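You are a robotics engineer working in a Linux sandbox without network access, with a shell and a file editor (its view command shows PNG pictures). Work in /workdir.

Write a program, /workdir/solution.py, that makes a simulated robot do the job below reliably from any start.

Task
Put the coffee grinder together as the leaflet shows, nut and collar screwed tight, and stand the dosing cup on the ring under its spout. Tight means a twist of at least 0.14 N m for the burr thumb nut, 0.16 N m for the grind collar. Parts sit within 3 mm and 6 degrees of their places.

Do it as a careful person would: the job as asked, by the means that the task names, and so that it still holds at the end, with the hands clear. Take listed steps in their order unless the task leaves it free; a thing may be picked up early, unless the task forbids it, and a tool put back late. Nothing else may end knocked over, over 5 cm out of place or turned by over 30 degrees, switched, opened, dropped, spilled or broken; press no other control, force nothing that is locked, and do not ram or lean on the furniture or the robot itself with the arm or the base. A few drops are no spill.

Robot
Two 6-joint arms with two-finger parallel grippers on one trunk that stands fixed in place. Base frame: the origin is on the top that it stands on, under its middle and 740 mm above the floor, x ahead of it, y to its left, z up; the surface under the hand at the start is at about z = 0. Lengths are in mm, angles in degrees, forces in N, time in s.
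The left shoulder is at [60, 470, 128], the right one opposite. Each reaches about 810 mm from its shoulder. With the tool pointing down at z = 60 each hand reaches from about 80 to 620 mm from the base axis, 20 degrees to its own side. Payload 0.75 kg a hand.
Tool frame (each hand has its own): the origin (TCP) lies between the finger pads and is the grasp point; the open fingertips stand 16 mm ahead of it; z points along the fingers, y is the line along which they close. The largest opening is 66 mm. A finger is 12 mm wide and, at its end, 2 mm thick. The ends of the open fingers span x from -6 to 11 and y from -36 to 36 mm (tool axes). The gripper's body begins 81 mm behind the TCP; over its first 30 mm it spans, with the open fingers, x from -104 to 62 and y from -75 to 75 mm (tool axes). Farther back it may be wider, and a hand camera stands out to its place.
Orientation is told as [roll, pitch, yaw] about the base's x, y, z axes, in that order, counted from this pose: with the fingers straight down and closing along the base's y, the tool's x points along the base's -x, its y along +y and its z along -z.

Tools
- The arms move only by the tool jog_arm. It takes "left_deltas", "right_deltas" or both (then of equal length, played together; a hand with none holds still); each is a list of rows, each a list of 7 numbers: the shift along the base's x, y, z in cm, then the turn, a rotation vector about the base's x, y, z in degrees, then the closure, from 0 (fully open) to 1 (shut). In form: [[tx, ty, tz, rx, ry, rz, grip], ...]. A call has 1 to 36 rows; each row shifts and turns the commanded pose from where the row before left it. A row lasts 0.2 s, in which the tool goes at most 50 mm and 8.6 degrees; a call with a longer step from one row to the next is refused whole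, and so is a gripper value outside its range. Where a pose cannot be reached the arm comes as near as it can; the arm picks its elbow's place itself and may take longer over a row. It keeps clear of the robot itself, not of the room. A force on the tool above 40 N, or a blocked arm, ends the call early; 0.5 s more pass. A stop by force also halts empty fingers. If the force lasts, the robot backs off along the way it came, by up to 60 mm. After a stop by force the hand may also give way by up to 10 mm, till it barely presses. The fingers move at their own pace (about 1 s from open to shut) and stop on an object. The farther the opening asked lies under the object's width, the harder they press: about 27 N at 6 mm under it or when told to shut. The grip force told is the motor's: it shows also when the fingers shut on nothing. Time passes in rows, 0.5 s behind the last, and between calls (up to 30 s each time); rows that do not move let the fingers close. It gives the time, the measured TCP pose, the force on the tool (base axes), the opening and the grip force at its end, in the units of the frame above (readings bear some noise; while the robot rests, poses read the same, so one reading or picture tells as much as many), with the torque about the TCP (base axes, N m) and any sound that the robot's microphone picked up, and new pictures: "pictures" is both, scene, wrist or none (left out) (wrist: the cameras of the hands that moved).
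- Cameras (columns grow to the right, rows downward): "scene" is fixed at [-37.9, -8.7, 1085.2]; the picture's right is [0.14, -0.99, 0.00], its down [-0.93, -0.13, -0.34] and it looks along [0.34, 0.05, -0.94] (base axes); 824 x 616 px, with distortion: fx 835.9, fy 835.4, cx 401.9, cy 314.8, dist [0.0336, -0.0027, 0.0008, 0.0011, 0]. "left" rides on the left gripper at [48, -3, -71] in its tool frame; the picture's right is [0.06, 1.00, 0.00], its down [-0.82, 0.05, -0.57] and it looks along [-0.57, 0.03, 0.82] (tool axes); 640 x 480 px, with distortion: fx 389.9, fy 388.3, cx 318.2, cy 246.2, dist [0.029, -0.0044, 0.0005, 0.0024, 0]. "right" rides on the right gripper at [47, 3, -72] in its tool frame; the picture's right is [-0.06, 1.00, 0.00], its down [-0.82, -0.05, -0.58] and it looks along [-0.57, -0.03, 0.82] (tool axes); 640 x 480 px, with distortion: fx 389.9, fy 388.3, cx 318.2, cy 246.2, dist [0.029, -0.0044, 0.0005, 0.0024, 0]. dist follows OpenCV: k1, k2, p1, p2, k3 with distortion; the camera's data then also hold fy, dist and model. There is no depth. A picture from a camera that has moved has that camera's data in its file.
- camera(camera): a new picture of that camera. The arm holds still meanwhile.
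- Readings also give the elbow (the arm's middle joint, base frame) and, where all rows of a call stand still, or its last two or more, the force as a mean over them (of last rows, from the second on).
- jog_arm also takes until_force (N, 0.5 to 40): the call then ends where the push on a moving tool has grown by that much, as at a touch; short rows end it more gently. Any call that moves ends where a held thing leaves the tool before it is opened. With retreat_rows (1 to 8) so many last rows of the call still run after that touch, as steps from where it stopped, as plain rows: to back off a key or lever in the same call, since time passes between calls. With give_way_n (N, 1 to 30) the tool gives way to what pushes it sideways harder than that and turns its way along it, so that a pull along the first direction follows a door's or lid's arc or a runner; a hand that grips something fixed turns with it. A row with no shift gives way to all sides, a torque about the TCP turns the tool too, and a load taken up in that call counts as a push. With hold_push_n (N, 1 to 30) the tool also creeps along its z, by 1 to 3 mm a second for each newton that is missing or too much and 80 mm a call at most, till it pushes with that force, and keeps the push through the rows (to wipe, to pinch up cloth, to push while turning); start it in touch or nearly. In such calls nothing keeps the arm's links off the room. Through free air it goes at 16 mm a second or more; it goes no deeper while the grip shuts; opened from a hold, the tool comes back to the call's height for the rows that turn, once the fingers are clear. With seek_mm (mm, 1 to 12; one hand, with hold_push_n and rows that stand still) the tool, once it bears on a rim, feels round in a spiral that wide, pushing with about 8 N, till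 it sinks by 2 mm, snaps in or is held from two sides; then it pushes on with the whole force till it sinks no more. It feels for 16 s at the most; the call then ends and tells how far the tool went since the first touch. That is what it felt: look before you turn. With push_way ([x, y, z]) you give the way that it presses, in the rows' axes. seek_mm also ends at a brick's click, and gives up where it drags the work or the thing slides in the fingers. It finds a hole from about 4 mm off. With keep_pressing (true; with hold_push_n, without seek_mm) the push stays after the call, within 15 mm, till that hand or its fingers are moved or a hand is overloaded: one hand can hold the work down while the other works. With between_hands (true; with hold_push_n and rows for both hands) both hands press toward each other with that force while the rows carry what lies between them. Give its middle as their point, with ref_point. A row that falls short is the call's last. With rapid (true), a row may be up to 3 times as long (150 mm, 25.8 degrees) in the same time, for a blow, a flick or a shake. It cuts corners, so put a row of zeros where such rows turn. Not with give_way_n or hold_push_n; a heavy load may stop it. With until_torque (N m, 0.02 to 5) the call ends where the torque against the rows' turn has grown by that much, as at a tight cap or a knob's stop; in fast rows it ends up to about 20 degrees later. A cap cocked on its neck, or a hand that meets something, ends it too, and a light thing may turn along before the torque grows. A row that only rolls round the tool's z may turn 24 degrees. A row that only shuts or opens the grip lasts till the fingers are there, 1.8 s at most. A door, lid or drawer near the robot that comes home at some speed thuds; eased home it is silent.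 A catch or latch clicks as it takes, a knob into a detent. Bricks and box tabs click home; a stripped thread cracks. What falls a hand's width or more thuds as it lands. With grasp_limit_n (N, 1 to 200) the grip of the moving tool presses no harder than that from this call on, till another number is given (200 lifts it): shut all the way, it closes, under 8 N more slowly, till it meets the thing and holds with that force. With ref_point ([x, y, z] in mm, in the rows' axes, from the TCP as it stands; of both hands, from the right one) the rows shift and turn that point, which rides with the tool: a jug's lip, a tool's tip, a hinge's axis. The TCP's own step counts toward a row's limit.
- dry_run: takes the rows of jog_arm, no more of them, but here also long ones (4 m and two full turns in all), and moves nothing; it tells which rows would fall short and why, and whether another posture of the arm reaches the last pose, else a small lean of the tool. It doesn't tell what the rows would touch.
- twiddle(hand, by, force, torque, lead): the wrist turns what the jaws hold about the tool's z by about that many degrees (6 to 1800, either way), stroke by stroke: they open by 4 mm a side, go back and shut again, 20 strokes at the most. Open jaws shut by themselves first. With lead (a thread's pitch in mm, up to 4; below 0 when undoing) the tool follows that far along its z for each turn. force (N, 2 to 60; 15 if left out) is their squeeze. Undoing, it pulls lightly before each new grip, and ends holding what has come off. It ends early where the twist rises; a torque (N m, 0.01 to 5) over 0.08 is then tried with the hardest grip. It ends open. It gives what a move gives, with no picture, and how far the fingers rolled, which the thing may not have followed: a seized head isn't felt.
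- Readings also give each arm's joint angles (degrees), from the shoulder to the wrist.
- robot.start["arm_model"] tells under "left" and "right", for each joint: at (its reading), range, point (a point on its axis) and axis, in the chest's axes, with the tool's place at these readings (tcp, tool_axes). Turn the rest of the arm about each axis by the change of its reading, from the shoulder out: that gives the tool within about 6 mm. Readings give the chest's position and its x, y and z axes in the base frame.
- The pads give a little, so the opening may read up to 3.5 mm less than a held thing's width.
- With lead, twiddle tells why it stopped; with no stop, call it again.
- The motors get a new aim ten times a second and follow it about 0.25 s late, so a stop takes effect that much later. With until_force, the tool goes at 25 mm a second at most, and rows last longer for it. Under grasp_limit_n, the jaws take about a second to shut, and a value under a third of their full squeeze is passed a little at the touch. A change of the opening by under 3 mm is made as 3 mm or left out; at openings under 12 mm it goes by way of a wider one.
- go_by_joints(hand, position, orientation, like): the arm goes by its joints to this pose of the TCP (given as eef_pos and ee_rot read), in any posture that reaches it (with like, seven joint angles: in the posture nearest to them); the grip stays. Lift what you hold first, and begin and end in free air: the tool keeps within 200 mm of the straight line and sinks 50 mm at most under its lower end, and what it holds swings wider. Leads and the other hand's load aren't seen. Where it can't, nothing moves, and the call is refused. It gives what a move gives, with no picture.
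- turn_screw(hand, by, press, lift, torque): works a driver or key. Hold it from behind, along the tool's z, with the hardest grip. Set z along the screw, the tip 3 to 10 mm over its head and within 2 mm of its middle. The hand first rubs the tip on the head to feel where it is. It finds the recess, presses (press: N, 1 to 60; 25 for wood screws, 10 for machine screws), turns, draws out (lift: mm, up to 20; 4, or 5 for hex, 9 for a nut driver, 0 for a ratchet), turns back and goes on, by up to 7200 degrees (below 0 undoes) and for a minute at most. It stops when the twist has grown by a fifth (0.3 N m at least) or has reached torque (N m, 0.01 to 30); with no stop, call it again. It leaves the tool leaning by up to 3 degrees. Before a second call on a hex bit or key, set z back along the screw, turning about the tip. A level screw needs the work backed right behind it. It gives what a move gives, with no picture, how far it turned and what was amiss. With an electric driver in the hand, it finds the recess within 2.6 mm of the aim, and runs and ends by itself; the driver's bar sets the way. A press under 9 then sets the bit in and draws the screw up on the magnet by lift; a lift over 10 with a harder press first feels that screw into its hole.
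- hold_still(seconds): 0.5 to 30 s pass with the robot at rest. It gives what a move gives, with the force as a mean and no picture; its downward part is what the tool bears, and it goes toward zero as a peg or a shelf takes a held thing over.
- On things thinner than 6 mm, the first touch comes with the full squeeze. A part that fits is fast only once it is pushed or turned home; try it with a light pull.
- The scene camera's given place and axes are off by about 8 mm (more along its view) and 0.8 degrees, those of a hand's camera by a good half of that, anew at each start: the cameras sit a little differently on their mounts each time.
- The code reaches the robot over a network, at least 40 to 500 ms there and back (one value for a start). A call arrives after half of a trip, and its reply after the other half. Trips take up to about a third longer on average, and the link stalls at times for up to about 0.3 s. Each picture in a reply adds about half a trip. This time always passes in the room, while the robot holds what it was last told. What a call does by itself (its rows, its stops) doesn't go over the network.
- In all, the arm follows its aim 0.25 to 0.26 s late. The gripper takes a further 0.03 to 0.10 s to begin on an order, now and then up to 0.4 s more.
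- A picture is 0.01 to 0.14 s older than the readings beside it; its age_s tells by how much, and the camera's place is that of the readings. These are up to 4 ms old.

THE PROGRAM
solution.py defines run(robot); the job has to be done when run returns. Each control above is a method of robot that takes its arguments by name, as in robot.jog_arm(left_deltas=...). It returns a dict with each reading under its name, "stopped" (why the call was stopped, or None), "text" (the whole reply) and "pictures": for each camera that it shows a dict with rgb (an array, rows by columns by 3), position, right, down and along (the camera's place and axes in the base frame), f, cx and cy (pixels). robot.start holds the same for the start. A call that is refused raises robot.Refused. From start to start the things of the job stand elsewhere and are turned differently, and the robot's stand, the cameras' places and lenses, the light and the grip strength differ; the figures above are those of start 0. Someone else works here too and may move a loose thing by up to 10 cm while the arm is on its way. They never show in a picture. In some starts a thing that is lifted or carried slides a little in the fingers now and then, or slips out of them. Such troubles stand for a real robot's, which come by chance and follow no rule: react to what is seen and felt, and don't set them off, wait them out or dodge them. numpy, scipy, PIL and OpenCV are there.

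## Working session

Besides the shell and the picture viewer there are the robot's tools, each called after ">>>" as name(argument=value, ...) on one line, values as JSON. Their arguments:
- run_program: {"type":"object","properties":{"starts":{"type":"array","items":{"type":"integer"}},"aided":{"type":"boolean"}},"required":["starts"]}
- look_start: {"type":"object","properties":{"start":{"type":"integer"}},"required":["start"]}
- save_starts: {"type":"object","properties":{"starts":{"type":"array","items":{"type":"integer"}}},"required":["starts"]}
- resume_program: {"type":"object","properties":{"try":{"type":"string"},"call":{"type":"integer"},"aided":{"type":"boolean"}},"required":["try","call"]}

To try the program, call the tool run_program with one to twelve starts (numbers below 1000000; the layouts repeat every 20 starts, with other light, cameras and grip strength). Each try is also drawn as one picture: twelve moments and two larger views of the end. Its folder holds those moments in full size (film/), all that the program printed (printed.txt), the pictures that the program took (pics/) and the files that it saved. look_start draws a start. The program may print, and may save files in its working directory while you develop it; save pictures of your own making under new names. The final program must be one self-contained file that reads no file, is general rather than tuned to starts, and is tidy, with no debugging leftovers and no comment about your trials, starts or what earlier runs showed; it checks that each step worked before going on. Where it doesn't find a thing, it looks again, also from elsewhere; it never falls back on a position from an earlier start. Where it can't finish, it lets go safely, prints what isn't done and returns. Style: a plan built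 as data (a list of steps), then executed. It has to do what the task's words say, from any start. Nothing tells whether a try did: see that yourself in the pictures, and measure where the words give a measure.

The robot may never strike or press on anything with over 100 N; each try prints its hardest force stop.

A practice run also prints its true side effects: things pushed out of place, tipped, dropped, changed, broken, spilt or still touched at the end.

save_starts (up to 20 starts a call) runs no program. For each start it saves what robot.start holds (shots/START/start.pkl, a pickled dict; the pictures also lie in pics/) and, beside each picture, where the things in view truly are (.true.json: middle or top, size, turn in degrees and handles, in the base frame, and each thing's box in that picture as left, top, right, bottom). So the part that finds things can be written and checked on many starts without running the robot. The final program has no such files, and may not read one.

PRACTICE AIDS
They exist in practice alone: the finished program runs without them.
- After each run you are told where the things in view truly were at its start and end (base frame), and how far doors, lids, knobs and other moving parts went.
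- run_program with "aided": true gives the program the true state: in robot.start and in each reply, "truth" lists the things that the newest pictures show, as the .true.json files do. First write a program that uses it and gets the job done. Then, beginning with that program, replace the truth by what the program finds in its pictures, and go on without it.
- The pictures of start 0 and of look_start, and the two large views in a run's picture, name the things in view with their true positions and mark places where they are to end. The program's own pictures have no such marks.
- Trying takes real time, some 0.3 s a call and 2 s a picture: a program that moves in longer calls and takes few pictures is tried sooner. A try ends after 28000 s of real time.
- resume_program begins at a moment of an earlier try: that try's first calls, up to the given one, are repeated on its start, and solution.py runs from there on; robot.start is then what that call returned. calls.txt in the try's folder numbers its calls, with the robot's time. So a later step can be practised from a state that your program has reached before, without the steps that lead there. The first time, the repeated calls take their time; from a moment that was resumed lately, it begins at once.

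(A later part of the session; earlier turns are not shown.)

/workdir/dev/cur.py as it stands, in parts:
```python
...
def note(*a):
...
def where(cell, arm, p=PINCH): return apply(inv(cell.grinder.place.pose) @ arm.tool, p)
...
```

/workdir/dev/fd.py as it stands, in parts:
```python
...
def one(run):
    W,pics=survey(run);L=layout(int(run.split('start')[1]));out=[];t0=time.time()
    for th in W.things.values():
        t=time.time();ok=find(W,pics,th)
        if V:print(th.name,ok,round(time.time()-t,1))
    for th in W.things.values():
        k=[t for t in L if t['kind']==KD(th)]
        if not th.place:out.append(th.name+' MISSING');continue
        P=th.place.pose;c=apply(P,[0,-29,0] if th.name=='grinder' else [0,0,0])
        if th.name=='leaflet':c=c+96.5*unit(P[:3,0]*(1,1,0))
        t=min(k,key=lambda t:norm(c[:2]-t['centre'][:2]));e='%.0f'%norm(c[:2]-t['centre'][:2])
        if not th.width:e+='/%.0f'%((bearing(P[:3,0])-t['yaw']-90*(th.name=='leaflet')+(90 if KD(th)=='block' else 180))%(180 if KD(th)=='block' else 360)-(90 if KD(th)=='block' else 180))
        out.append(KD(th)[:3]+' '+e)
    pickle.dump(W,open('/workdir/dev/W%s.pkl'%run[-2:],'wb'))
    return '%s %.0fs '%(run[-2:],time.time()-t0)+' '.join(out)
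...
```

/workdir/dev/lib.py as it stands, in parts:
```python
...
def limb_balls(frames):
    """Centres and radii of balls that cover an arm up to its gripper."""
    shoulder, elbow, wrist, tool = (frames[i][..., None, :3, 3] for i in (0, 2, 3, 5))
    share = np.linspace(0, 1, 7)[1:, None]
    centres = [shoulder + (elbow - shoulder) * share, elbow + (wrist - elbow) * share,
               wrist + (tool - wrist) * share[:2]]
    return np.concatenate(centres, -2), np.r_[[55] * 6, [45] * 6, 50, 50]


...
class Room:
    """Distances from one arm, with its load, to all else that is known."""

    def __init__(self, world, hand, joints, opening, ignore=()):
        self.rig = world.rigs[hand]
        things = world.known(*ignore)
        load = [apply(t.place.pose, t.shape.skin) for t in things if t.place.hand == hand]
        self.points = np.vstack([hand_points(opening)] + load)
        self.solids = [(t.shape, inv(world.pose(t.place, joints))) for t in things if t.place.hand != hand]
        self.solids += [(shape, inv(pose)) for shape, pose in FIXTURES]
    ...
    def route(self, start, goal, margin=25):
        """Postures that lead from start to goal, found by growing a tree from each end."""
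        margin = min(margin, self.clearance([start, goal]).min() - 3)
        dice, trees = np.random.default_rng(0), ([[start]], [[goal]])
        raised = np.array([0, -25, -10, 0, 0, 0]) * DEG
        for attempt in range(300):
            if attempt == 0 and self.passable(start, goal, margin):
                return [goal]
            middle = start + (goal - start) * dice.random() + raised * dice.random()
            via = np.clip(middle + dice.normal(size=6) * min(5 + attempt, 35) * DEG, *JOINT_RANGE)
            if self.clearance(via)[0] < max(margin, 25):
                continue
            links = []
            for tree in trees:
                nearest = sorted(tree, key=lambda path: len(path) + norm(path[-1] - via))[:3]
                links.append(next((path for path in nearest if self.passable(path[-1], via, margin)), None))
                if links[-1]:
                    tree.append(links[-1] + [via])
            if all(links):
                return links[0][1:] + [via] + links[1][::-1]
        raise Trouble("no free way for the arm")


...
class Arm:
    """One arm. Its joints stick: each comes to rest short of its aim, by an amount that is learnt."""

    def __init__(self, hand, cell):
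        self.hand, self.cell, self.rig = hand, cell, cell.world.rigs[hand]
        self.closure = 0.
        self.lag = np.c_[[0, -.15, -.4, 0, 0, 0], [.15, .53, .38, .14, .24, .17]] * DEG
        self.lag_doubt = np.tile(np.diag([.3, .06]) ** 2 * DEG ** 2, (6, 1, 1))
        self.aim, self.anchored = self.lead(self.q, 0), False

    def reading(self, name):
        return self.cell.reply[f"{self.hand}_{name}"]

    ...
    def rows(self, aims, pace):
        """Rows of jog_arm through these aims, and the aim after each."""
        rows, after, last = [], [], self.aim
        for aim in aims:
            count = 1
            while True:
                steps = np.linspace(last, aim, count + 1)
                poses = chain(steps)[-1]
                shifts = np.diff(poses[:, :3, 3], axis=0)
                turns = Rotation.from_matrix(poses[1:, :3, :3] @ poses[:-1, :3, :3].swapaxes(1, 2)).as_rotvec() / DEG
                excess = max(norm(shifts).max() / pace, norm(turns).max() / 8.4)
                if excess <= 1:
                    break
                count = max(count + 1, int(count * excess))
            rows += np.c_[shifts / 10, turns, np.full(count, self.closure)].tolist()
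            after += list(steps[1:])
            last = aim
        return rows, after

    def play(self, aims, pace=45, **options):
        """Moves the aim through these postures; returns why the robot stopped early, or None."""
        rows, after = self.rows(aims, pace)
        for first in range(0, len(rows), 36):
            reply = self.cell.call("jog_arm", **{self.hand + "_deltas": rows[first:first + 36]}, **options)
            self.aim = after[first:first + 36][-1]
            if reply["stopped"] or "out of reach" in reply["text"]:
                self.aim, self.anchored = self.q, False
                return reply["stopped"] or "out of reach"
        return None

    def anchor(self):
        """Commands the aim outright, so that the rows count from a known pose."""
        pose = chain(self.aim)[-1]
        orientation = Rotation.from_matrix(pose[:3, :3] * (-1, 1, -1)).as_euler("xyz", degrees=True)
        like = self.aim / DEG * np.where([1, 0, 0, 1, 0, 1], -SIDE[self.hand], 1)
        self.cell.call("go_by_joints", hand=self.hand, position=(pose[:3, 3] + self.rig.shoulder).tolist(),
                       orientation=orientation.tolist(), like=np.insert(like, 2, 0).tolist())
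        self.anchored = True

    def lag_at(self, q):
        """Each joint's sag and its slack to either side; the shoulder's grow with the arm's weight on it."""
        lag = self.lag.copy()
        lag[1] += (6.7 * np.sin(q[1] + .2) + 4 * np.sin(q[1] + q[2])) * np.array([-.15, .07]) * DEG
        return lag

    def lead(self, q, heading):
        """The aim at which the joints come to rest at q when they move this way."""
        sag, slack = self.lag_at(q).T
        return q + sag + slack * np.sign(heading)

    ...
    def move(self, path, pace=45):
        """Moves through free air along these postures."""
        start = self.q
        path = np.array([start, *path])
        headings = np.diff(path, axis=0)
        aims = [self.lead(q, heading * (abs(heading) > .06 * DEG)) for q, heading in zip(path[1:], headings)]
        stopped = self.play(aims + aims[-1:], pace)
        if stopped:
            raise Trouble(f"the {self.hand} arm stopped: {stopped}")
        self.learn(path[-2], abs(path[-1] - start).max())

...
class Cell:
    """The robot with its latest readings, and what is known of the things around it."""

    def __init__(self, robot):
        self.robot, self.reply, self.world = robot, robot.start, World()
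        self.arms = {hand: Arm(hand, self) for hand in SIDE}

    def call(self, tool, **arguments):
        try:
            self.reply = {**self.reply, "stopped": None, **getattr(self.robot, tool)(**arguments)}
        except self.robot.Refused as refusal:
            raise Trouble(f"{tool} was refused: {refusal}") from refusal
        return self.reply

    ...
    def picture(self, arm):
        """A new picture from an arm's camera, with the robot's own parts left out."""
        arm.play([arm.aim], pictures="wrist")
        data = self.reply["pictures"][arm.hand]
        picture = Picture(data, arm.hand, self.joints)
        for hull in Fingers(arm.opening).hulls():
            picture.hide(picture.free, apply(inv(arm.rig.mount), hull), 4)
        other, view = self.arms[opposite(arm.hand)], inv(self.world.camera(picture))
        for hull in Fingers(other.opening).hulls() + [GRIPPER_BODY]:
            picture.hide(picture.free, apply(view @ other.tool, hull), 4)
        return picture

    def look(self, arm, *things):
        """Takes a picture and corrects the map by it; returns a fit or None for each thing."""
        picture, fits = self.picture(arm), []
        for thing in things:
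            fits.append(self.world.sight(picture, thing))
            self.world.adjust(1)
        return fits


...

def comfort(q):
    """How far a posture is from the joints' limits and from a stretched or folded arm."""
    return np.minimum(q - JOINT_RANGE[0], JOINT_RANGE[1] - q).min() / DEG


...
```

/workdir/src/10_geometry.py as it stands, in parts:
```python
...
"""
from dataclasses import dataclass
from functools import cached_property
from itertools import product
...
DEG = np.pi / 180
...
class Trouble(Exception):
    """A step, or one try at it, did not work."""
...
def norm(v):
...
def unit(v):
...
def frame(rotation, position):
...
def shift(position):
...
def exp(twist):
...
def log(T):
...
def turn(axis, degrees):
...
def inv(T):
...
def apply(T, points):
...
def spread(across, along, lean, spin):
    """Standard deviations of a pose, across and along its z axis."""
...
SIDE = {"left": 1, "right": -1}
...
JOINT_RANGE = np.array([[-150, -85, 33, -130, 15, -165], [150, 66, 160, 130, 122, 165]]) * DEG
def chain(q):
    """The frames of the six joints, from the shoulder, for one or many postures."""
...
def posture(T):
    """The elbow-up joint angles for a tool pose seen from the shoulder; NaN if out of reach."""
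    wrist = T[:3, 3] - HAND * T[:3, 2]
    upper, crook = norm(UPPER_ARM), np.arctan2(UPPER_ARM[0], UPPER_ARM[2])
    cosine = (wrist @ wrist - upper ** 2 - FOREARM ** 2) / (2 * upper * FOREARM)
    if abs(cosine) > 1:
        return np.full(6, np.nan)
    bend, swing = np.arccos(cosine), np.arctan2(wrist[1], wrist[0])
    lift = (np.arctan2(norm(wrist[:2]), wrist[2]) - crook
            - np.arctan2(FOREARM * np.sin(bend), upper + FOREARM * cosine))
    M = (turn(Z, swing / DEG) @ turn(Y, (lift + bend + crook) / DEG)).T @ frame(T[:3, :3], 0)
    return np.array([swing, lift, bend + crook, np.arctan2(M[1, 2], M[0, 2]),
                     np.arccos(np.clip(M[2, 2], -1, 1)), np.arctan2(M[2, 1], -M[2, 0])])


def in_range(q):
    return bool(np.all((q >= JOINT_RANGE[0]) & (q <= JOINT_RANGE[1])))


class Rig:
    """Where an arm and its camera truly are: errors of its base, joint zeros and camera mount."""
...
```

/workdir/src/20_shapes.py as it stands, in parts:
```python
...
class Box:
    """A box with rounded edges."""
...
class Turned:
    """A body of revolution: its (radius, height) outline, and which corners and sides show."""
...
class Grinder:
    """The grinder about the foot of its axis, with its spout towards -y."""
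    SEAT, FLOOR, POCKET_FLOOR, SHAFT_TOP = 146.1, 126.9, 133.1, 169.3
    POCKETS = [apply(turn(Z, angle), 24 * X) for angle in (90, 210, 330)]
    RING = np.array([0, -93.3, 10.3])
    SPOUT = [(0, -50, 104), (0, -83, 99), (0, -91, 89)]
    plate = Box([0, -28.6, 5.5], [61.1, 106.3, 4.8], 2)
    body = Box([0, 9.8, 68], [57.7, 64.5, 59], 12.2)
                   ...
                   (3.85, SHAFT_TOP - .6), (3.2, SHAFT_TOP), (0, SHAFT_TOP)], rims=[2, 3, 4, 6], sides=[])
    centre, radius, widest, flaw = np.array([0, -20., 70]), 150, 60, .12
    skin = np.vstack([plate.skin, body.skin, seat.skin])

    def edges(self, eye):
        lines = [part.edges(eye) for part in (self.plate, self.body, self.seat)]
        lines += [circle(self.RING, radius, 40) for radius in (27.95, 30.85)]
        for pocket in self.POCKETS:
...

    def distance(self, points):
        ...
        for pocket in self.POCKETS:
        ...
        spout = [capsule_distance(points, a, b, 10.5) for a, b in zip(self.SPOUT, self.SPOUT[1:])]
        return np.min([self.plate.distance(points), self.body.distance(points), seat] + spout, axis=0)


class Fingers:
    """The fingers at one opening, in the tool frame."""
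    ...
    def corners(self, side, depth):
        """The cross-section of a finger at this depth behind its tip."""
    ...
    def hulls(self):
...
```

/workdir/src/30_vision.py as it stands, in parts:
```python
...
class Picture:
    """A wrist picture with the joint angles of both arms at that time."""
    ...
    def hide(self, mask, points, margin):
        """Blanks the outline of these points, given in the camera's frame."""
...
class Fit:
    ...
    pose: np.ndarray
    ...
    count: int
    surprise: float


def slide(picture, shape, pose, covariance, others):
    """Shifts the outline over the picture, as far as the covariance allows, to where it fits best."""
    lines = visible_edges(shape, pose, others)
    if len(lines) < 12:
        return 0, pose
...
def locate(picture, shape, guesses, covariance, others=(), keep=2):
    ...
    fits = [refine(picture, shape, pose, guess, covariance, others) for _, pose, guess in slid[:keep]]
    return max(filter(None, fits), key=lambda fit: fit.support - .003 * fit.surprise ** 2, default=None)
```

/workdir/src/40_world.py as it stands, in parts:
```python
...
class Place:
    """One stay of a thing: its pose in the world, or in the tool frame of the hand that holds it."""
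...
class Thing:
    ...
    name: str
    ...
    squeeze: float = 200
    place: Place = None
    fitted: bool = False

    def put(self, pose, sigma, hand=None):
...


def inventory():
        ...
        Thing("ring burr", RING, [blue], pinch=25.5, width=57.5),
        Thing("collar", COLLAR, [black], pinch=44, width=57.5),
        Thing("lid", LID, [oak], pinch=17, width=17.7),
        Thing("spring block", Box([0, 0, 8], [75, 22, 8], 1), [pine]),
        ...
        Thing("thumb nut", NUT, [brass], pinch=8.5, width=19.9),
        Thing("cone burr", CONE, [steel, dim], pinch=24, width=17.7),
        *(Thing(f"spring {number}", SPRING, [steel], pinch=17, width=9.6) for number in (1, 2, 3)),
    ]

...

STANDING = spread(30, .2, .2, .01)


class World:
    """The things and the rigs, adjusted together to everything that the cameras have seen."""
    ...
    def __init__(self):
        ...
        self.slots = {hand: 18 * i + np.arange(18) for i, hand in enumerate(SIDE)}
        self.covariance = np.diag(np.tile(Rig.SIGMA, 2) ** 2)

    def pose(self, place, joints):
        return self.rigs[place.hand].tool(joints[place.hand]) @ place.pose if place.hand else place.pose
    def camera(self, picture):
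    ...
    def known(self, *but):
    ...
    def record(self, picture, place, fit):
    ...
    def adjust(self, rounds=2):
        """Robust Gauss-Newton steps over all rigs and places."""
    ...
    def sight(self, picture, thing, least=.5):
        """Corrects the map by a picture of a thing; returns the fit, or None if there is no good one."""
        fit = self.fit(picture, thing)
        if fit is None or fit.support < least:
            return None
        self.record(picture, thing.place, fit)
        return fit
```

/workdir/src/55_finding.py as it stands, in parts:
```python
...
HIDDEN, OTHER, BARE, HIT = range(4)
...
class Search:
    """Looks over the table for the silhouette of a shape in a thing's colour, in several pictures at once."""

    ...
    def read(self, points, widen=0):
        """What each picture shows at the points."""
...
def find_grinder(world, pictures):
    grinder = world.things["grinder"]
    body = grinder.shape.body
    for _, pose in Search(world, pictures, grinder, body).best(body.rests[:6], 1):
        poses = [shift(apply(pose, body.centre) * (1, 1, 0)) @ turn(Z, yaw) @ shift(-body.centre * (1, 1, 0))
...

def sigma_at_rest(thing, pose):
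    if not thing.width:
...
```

```bash
cd /workdir && cp -r src src_s4 && python3 - <<'EOF'
import re
def sub(path, old, new, count=1):
    s=open(path).read(); assert s.count(old)>=1, (path, old); open(path,'w').write(s.replace(old,new) if count==0 else s.replace(old,new,count))
# composite grinder
p='src/20_shapes.py'
sub(p,'''    """The grinder about the foot of its axis, with its spout towards -y."""''','''    """The grinder about the foot of its axis, with its spout towards -y, and the parts fitted so far."""''')
sub(p,'''    centre, radius, widest, flaw = np.array([0, -20., 70]), 150, 60, .12
    skin = np.vstack([plate.skin, body.skin, seat.skin])

    def edges(self, eye):
        lines = [part.edges(eye) for part in (self.plate, self.body, self.seat)]
''','''    centre, widest, flaw = np.array([0, -20., 70]), 60, .12

    def __init__(self):
        self.parts, self.skin = [], np.vstack([self.plate.skin, self.body.skin, self.seat.skin])
        self.radius, self.height = 150, self.SHAFT_TOP

    def add(self, shape, foot):
        self.parts.append((shape, foot))
        self.skin = np.vstack([self.skin, shape.skin + foot])
        self.radius, self.height = norm(self.skin - self.centre).max(), self.skin[:, 2].max()

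    def edges(self, eye):
        lines = [part.edges(eye) for part in (self.plate, self.body, self.seat)]
        lines += [shape.edges(eye - foot) + np.r_[foot, 0, 0, 0] for shape, foot in self.parts]
''')
sub(p,'''        return np.min([self.plate.distance(points), self.body.distance(points), seat] + spout, axis=0)''',
'''        parts = [shape.distance(points - foot) for shape, foot in self.parts]
        return np.min([self.plate.distance(points), self.body.distance(points), seat] + spout + parts, axis=0)''')
p='src/30_vision.py'
sub(p,'''    surprise: float

''','''    surprise: float

    @property
    def merit(self):
        return self.support - .003 * self.surprise ** 2

''')
sub(p,"key=lambda fit: fit.support - .003 * fit.surprise ** 2, default=None","key=lambda fit: fit.merit, default=None")
p='src/40_world.py'
sub(p,'''    place: Place = None
    fitted: bool = False
''','''    place: Place = None
    last_spot: np.ndarray = None
''')
sub(p,"pinch=44, width=57.5","pinch=44.5, width=57.5")
sub(p,"pinch=17, width=17.7","pinch=19, width=17.7")
sub(p,"pinch=24, width=17.7","pinch=26, width=17.7")
sub(p,"pinch=17, width=9.6","pinch=19, width=9.6")
sub(p,'''STANDING = spread(30, .2, .2, .01)


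''','')
sub(p,'''        self.covariance = np.diag(np.tile(Rig.SIGMA, 2) ** 2)
''','''        self.covariance = np.diag(np.tile(Rig.SIGMA, 2) ** 2)
        self.grinder, self.wall = self.things["grinder"], 640
''')
sub(p,'''        """Corrects the map by a picture of a thing; returns the fit, or None if there is no good one."""
        fit = self.fit(picture, thing)
        if fit is None or fit.support < least:
            return None
        self.record(picture, thing.place, fit)
        return fit
''','''        """Enters a picture of a thing in the map; returns the fit, or None if there is no good one."""
        fit = self.fit(picture, thing)
        if fit is None or fit.support < least:
            return None
        self.record(picture, thing.place, fit)
        return fit

    def follow(self, picture, thing, least=.5):
        """Like sight, for a thing that may have shifted by some millimetres since it was last seen."""
        old = thing.place
        new = Place(thing.shape, old.pose, np.minimum(5 * old.sigma, spread(4, 4, 6, 3)), old.hand)
        options = [(self.fit(picture, thing, place), place, bonus) for place, bonus in ((old, .04), (new, 0))]
        note("     follow", picture.hand, thing.name, [f and (round(f.support, 2), round(f.surprise, 1), f.count) for f, _, _ in options])
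        options = [(fit.merit + bonus, fit, place) for fit, place, bonus in options if fit and fit.support >= least]
        if not options:
            return None
        _, fit, thing.place = max(options, key=lambda option: option[0])
        self.record(picture, thing.place, fit)
        self.adjust(1 + (thing.place is new))
        note("       moved" if thing.place is new else "       same", log(inv(new.expected) @ thing.place.pose) / [1, 1, 1, DEG, DEG, DEG])
        return fit
''')
EOF
cat > src/50_motion.py <<'EOF'


# ---------------------------------------------------------------- keeping clear

FULL_OPENING = 66
GRIPPER_BODY = np.array(list(product((-104, -75, -45, -20, 10, 35, 62), (-75, -50, -25, 0, 25, 50, 75), (-81, -115)))
                        + list(product((36, 50, 64), (-16, 0, 16), (-62, -78))), float)
CUBE = np.array(list(product((-1, 1), repeat=3)))


def finger_points(opening):
    fingers = Fingers(opening)
    sections = [fingers.corners(side, depth) for side in (1, -1)
                for depth in (0, 4, 8, 13, 19, 26, 34, 43, 53, 65, 80)]
    return np.vstack(sections + [(corners + np.roll(corners, 1, 0)) / 2 for corners in sections])


def limb_balls(frames):
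    """Centres and radii of balls that cover an arm up to its gripper."""
    shoulder, elbow, wrist, tool = (frames[i][..., None, :3, 3] for i in (0, 2, 3, 5))
    share = np.linspace(0, 1, 7)[1:, None]
    centres = [shoulder + (elbow - shoulder) * share, elbow + (wrist - elbow) * share,
               wrist + (tool - wrist) * share[:2]]
    return np.concatenate(centres, -2), np.r_[[55] * 6, [45] * 6, 50, 50]


ARM_FOOT = Turned([(0, 0), (110, 0), (110, 20), (72, 20), (72, 85), (56, 85), (56, 160), (0, 160)], [], [])
PEDESTAL = Turned([(0, 0), (52, 0), (52, 52), (46, 52), (46, 80), (32, 80), (32, 112), (0, 112)], [], [])
FIXTURES = [(PEDESTAL, np.eye(4)), (Box([0, 0, 400], [18, 18, 400], 18), shift(100 * Z) @ turn(Y, -25))]
FIXTURES += [(shape, shift([60, 470 * side, 0])) for side in SIDE.values()
             for shape in (ARM_FOOT, Box([-130, 0, 35], [75, 75, 35], 5))]


class Room:
    """Distances from one arm, with its load, to all else that is known."""
    FAR = 80

    def __init__(self, world, hand, joints, opening, ignore=()):
        self.rig, self.wall = world.rigs[hand], world.wall
        things = world.known(*ignore)
        load = [apply(t.place.pose, t.shape.skin) for t in things if t.place.hand == hand]
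        self.points = np.vstack([GRIPPER_BODY, finger_points(opening)] + load)
        self.padding = 5. * (np.arange(len(self.points)) < len(GRIPPER_BODY))
        self.solids = [(t.shape, inv(world.pose(t.place, joints))) for t in things if t.place.hand != hand]
        self.solids += [(shape, inv(pose)) for shape, pose in FIXTURES]
        other = opposite(hand)
        frames = world.rigs[other].frames(joints[other])
        centres, radii = limb_balls(frames)
        self.balls = np.vstack([centres, apply(frames[-1], [(-50, 0, -100), (0, 0, -100), (0, 0, -25)])])
        self.radii = np.r_[radii, 85, 95, 60]

    def distance(self, points):
        """From points to the wall and to the things on the table."""
        gap = np.minimum(self.wall - points[..., 0], self.FAR)
        for shape, into in self.solids:
            local = apply(into, points)
            near = norm(local - shape.centre) < shape.radius + self.FAR
            if near.any():
                gap[near] = np.minimum(gap[near], shape.distance(local[near]))
        return gap

    def clearance(self, postures):
        frames = self.rig.frames(np.atleast_2d(postures))
        tool, hand = frames[-1], len(self.points)
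        centres, sizes = limb_balls(frames)
        points = self.points @ tool[:, :3, :3].swapaxes(1, 2) + tool[:, None, :3, 3]
        points, radii = np.concatenate([points, centres[:, 3:]], 1), np.r_[self.padding, sizes[3:]]
        gap = np.minimum(points[..., 2], self.distance(points))
        gap[gap >= self.FAR] = np.inf
        few = np.r_[:hand:3, hand:len(radii)]
        gap[:, few] = np.minimum(gap[:, few], (norm(points[:, few, None] - self.balls) - self.radii).min(-1))
        upper_arm = norm(points[:, :hand:3, None] - centres[:, None, :5]).min(-1) - 45
        return np.minimum(np.minimum((gap - radii).min(1), upper_arm.min(1)), 50)

    def passable(self, a, b, margin):
        count = 2 + int(abs(b - a) @ (550, 550, 450, 220, 220, 110) / max(margin, 8))
        return self.clearance(np.linspace(a, b, count)).min() >= margin

    def route(self, start, goal, margin=25):
        """Postures that lead from start to goal, found by growing a tree from each end."""
        margin = min(margin, self.clearance([start, goal]).min() - 3)
        dice, trees = np.random.default_rng(0), ([[start]], [[goal]])
        raised = np.array([0, -25, -10, 0, 0, 0]) * DEG
        if self.passable(start, goal, margin):
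            return [goal]
        for attempt in range(300):
            middle = start + (goal - start) * dice.random() + raised * dice.random()
            via = np.clip(middle + dice.normal(size=6) * min(5 + attempt, 35) * DEG, *JOINT_RANGE)
            if self.clearance(via)[0] < 30:
                continue
            links = []
            for tree in trees:
                nearest = sorted(tree, key=lambda path: len(path) + norm(path[-1] - via))[:3]
                links.append(next((path for path in nearest if self.passable(path[-1], via, margin)), None))
                if links[-1]:
                    tree.append(links[-1] + [via])
            if all(links):
                return links[0][1:] + [via] + links[1][::-1]
        raise Trouble("no free way for the arm")


def opposite(hand):
    return "left" if hand == "right" else "right"


# ---------------------------------------------------------------- moving an arm

RESTING = {hand: np.array([-15 * side, -32, 103, 0, 109, 0]) * DEG for hand, side in SIDE.items()}


class Arm:
    """One arm. Its joints stick: each comes to rest short of its aim, by an amount that is learnt."""

    def __init__(self, hand, cell):
        self.hand, self.cell, self.rig = hand, cell, cell.world.rigs[hand]
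        self.closure, self.snags = 0., []
        self.lag = np.c_[[0, -.15, -.4, 0, 0, 0], [.15, .53, .38, .14, .24, .17]] * DEG
        self.lag_doubt = np.tile(np.diag([.3, .06]) ** 2 * DEG ** 2, (6, 1, 1))
        self.aim, self.anchored = self.lead(self.q, 0), False

    def reading(self, name):
        return self.cell.reply[f"{self.hand}_{name}"]

    @property
    def q(self):
        rotation = Rotation.from_euler("xyz", self.reading("ee_rot"), degrees=True).as_matrix()
        return posture(frame(rotation * (-1, 1, -1), self.reading("eef_pos") - self.rig.shoulder))

    @property
    def tool(self):
        return self.rig.tool(self.q)

    @property
    def opening(self):
        return self.reading("width")

    @property
    def other(self):
        return self.cell.arms[opposite(self.hand)]

    @property
    def load(self):
        return next((thing for thing in self.cell.world.known() if thing.place.hand == self.hand), None)

    def grips(self, part):
        return -4 < self.opening - part.width < 2

    def joints(self, pose):
        q = self.rig.joints(pose)
        if not np.isfinite(q).all():
            raise Trouble(f"the {self.hand} arm cannot reach that far")
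        return q

    def rows(self, aims, pace):
        """Rows of jog_arm through these aims, and the aim after each."""
        rows, after, last = [], [], self.aim
        for aim in aims:
            count = 1
            while True:
                steps = np.linspace(last, aim, count + 1)
                poses = chain(steps)[-1]
                shifts = np.diff(poses[:, :3, 3], axis=0)
                turns = Rotation.from_matrix(poses[1:, :3, :3] @ poses[:-1, :3, :3].swapaxes(1, 2)).as_rotvec() / DEG
                excess = max(norm(shifts).max() / pace, norm(turns).max() / 8.4)
                if excess <= 1:
                    break
                count = max(count + 1, int(count * excess))
            rows += np.c_[shifts / 10, turns, np.full(count, self.closure)].tolist()
            after += list(steps[1:])
            last = aim
        return rows, after

    def play(self, aims, pace=45, **options):
        """Moves the aim through these postures; returns why the robot stopped early, or None."""
        rows, after = self.rows(aims, pace)
        for first in range(0, len(rows), 36):
            reply = self.cell.call("jog_arm", **{self.hand + "_deltas": rows[first:first + 36]}, **options)
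            self.aim = after[first:first + 36][-1]
            if reply["stopped"] or "out of reach" in reply["text"]:
                note("  STOP", self.hand, reply["stopped"], [l for l in reply["text"].split("\n") if not l.startswith(("left_", "right_", "chest", "t:"))])
                self.aim, self.anchored = self.q, False
                return reply["stopped"] or "out of reach"
        return None

    def anchor(self):
        """Commands the aim outright, so that the rows count from a known pose."""
        if self.anchored:
            return
        pose = chain(self.aim)[-1]
        orientation = Rotation.from_matrix(pose[:3, :3] * (-1, 1, -1)).as_euler("xyz", degrees=True)
        like = self.aim / DEG * np.where([1, 0, 0, 1, 0, 1], -SIDE[self.hand], 1)
        with suppress(Trouble):
            self.cell.call("go_by_joints", hand=self.hand, position=(pose[:3, 3] + self.rig.shoulder).tolist(),
                           orientation=orientation.tolist(), like=np.insert(like, 2, 0).tolist())
            self.anchored = True

    def lag_at(self, q):
        """Each joint's sag and its slack to either side; the shoulder's grow with the arm's weight on it."""
        lag = self.lag.copy()
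        lag[1] += (6.7 * np.sin(q[1] + .2) + 4 * np.sin(q[1] + q[2])) * np.array([-.15, .07]) * DEG
        return lag

    def lead(self, q, heading):
        """The aim at which the joints come to rest at q when they move this way."""
        sag, slack = self.lag_at(q).T
        return q + sag + slack * np.sign(heading)

    def learn(self, before, travelled):
        q = self.q
        for joint, (moved, miss) in enumerate(zip(q - before, self.aim - self.lead(q, q - before))):
            doubt = self.lag_doubt[joint]
            doubt[0, 0] += (.005 * travelled) ** 2 + (.07 * DEG) ** 2
            if abs(moved) > .5 * DEG:
                way = np.array([1, np.sign(moved)])
                gain = doubt @ way / (way @ doubt @ way + (.2 * DEG) ** 2)
                self.lag[joint] += gain * miss
                doubt -= np.outer(gain, way @ doubt)
        off, slack = self.aim - self.lead(q, 0), self.lag_at(q)[:, 1] + .1 * DEG
        self.lag[:, 0] += off - np.clip(off, -slack, slack)

    def push(self, path, pace=4):
        """Aims along these postures; the soft joints give way to whatever the hand meets."""
        headings = np.diff([self.q, *path], axis=0)
        aims = [self.lead(q, heading * (abs(heading) > .06 * DEG)) for q, heading in zip(path, headings)]
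        stopped = self.play(aims + aims[-1:], pace)
        if stopped:
            self.snags.append(path[-1])
            raise Trouble(f"the {self.hand} arm stopped: {stopped}")

    def move(self, path, pace=45):
        """Moves through free air along these postures."""
        before = [self.q, *path]
        self.push(path, pace)
        if self.anchored:
            self.learn(before[-2], abs(path[-1] - before[0]).max())

    def line(self, pose):
        """Postures that take the tool straight to a pose."""
        start = self.tool
        way = log(inv(start) @ pose)
        count = 1 + int(norm(way[:3]) / 20 + norm(way[3:]) / (10 * DEG))
        return [self.joints(start @ exp(way * share)) for share in np.linspace(0, 1, count + 1)[1:]]

    def glide(self, pose, pace=8):
        self.move(self.line(pose), pace)

    def settle(self, pose, point, across=.5, along=1.2, tries=12):
        """Corrects the pose until a point of the tool frame is where it should be."""
        self.anchor()
        goal = apply(pose, point)
        for attempt in range(tries):
            tool = self.tool
            miss = apply(tool, point) - goal
            level = abs(miss[2]) < along * (1 + attempt / 8)
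            aligned = norm(log(inv(tool) @ pose)[3:]) < (1 + attempt / 4) * DEG
            if level and aligned and norm(miss[:2]) < across * (1 + attempt / 12):
                break
            wanted = frame((tool if aligned else pose)[:3, :3], 0)
            self.move([self.joints(shift(goal + level * miss[2] * Z - apply(wanted, point)) @ wanted)], pace=10)
        note("   settle", attempt, apply(self.tool, point) - goal)
        if norm(apply(self.tool, point) - goal) > 2 + 2 * along:
            self.snags.append(self.q)
            raise Trouble(f"the {self.hand} hand does not get to the spot")

    def room(self):
        return Room(self.cell.world, self.hand, self.cell.joints, self.opening)

    def withdraw(self):
        """Backs the hand out of a tight spot, the way along which it gains the most room."""
        for _ in range(3):
            room, tool = self.room(), self.tool
            best, goal = room.clearance(self.q)[0], None
            if best >= 20:
                return
            sideways = [turn(Z, yaw)[:3, 0] for yaw in range(0, 360, 45)]
            for way in [Z, -tool[:3, 2], *(unit(Z + side) for side in sideways), *sideways]:
                path = np.array([self.rig.joints(shift(way * step) @ tool) for step in (2, 5, 9, 14, 21, 30)])
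                if comfort(path) > -3:
                    gaps = room.clearance(path)
                    if (merit := gaps.min() + .1 * (gaps[-1] - gaps.min()) + way[2]) > best:
                        best, goal = merit, shift(30 * way) @ tool
            if goal is None:
                return
            self.glide(goal)

    def travel(self, goal):
        self.withdraw()
        self.anchor()
        self.move(self.room().route(self.q, goal))

    def rest(self):
        if abs(self.q - RESTING[self.hand]).max() > 3 * DEG:
            self.travel(RESTING[self.hand])

    def set_opening(self, opening, **options):
        closure = float(np.clip(1 - opening / FULL_OPENING, 0, 1))
        if closure != self.closure or options:
            self.closure = closure
            self.play([self.aim] * 2, **options)


class Cell:
    """The robot with its latest readings, and what is known of the things around it."""

    def __init__(self, robot):
        self.robot, self.reply, self.world = robot, robot.start, World()
        self.arms = {hand: Arm(hand, self) for hand in SIDE}

    def call(self, tool, **arguments):
        try:
            self.reply = {**self.reply, "stopped": None, **getattr(self.robot, tool)(**arguments)}
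        except self.robot.Refused as refusal:
            note("  REFUSED", tool, refusal)
            raise Trouble(f"{tool} was refused: {refusal}") from refusal
        return self.reply

    @property
    def joints(self):
        return {hand: arm.q for hand, arm in self.arms.items()}

    def snapshot(self, arm):
        arm.play([arm.aim], pictures="wrist")
        return Picture(self.reply["pictures"][arm.hand], arm.hand, self.joints)

    def picture(self, arm):
        """A new picture from an arm's camera, with the robot's own parts left out."""
        picture = self.snapshot(arm)
        view = inv(self.world.camera(picture))
        for each in self.arms.values():
            for hull in Fingers(each.opening).hulls():
                picture.hide(picture.free, apply(view @ each.tool, hull), 4)
            for centre in limb_balls(each.rig.frames(each.q))[0][:9 if each is arm else None]:
                picture.hide(picture.free, apply(view, centre + 32 * CUBE), 4)
        picture.hide(picture.free, apply(view @ arm.other.tool, GRIPPER_BODY), 4)
        return picture

    def look(self, arm, *things):
        """Takes a picture and corrects the map by it; returns a fit or None for each thing."""
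        picture = self.picture(arm)
        return [self.world.follow(picture, thing) for thing in things]
EOF
python3 - <<'EOF'
def sub(path, old, new, count=1):
    s=open(path).read(); assert s.count(old)>=1, (path, old); open(path,'w').write(s.replace(old,new,count))
p='/workdir/src/10_geometry.py'
sub(p,'''from dataclasses import dataclass
''','''from contextlib import suppress
from dataclasses import dataclass
''')
sub(p,'''def in_range(q):
    return bool(np.all((q >= JOINT_RANGE[0]) & (q <= JOINT_RANGE[1])))
''','''def comfort(q):
    """By how many degrees postures keep within the joints' ranges; NaN if one is out of reach."""
    return np.minimum(q - JOINT_RANGE[0], JOINT_RANGE[1] - q).min() / DEG
''')
p='/workdir/src/55_finding.py'
sub(p,'''def sigma_at_rest(''','''def find_wall(world, pictures):
    """The wall stands where the table ends."""
    depths = np.arange(560, 900, 5)
    spots = np.stack(np.meshgrid(np.arange(-400, 401, 20), depths, [0]), -1)[:, :, 0, [1, 0, 2]]
    marks = np.array(list(Search(world, pictures, world.grinder, world.grinder.shape.body).read(spots)))
    lead = np.cumsum((marks == BARE).sum((0, 2)) - (marks == OTHER).sum((0, 2)))
    world.wall = depths[lead.argmax()]


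def sigma_at_rest(''')
sub(p,'''    grinder = world.things["grinder"]
    body = grinder.shape.body
''','''    grinder, body = world.grinder, Grinder.body
''')
sub(p,"world.grinder, world.grinder.shape.body)","world.grinder, Grinder.body)")
EOF
cat > src/60_skills.py <<'EOF'
EOF
python3 build.py && cd dev && python3 - <<'EOF'
s=open('fd.py').read()
s=s.replace("    pickle.dump(W,","    find_wall(W,pics);lf=[t for t in L if t['kind']=='leaflet'][0];out.append('WALL %d leaflet %d maxpart %d'%(W.wall,lf['centre'][0],max(t['centre'][0] for t in L if t['kind']!='leaflet')))\n    pickle.dump(W,")
open('fd.py','w').write(s)
EOF
OMP_NUM_THREADS=1 python3 fd.py | cut -c1-200
```

```text
20 17s gri 2/0 lea 1/0 rin 3 col 2 lid 2 blo 2/0 hop 1 cup 1 nut 2 con 3 spr 2 spr 2 spr 3 WALL 725 leaflet 567 maxpart 499
21 19s gri 6/-0 lea 4/0 rin 5 col 6 lid 5 blo 5/0 hop 7 cup 6 nut 5 con 5 spr 3 spr 4 spr 4 WALL 670 leaflet 551 maxpart 498
22 18s gri 6/1 lea 7/1 rin 7 col 2 lid 4 blo 7/0 hop 4 cup 5 nut 9 con 6 spr 6 spr 5 spr 6 WALL 675 leaflet 547 maxpart 483
23 13s gri 7/-1 lea 6/-1 rin 4 col 7 lid 8 blo 5/-0 hop 9 cup 6 nut 5 con 5 spr 8 spr 5 spr 5 WALL 770 leaflet 656 maxpart 515
24 23s gri 7/-0 lea 8/0 rin 6 col 6 lid 5 blo 6/-0 hop 5 cup 6 nut 6 con 6 spr 6 spr 7 spr 7 WALL 630 leaflet 494 maxpart 385
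25 13s gri 5/0 lea 5/0 rin 6 col 4 lid 4 blo 4/0 hop 4 cup 5 nut 5 con 6 spr 5 spr 3 spr 4 WALL 775 leaflet 632 maxpart 501
26 15s gri 2/-0 lea 3/-0 rin 3 col 1 lid 1 blo 2/0 hop 2 cup 1 nut 2 con 3 spr 3 spr 3 spr 3 WALL 775 leaflet 644 maxpart 547
27 17s gri 3/0 lea 5/-0 rin 2 col 3 lid 4 blo 3/-0 hop 4 cup 4 nut 3 con 4 spr 3 spr 3 spr 3 WALL 680 leaflet 555 maxpart 459
28 15s gri 7/1 lea 9/1 rin 8 col 4 lid 5 blo 8/1 hop 3 cup 5 nut 5 con 4 spr 8 spr 8 spr 7 WALL 720 leaflet 592 maxpart 473
29 16s gri 5/0 lea 7/0 rin 5 col 4 lid 3 blo 6/-0 hop 4 cup 2 nut 5 con 6 spr 7 spr 6 spr 5 WALL 680 leaflet 517 maxpart 331
30 12s gri 5/0 lea 7/0 rin 4 col 6 lid 7 blo 5/0 hop 6 cup 8 nut 4 con 5 spr 6 spr 5 spr 6 WALL 780 leaflet 659 maxpart 541
31 14s gri 4/0 lea 4/-0 rin 5 col 5 lid 4 blo 5/0 hop 5 cup 6 nut 7 con 6 spr 6 spr 5 spr 4 WALL 720 leaflet 606 maxpart 503
32 16s gri 2/1 lea 8/1 rin 2 col 6 lid 6 blo 5/1 hop 3 cup 5 nut 1 con 1 spr 5 spr 5 spr 4 WALL 680 leaflet 554 maxpart 476
33 12s gri 6/-0 lea 5/-0 rin 6 col 6 lid 6 blo 4/-0 hop 6 cup 6 nut 5 con 5 spr 6 spr 5 spr 6 WALL 770 leaflet 650 maxpart 502
34 11s gri 4/0 lea 4/0 rin 3 col 3 lid 5 blo 3/0 hop 4 cup 4 nut 3 con 3 spr 4 spr 4 spr 3 WALL 780 leaflet 648 maxpart 537
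35 14s gri 15/-0 lea 10/-0 rin 12 col 15 lid 15 blo 11/-0 hop 15 cup 13 nut 13 con 13 spr 13 spr 14 spr 11 WALL 765 leaflet 579 maxpart 462
36 15s gri 7/-0 lea 7/0 rin 7 col 6 lid 4 blo 6/0 hop 8 cup 5 nut 5 con 6 spr 6 spr 5 spr 5 WALL 770 leaflet 584 maxpart 633
37 10s gri 5/0 lea 5/0 rin 7 col 5 lid 6 blo 5/0 hop 5 cup 4 nut 6 con 6 spr 5 spr 5 spr 4 WALL 775 leaflet 619 maxpart 603
38 12s gri 2/1 lea 4/1 rin 3 col 4 lid 4 blo 3/1 hop 4 cup 3 nut 4 con 2 spr 2 spr 4 spr 3 WALL 780 leaflet 644 maxpart 501
39 10s gri 9/0 lea 7/-1 rin 8 col 7 lid 8 blo 7/0 hop 8 cup 9 nut 7 con 8 spr 7 spr 8 spr 7 WALL 770 leaflet 643 maxpart 501
```

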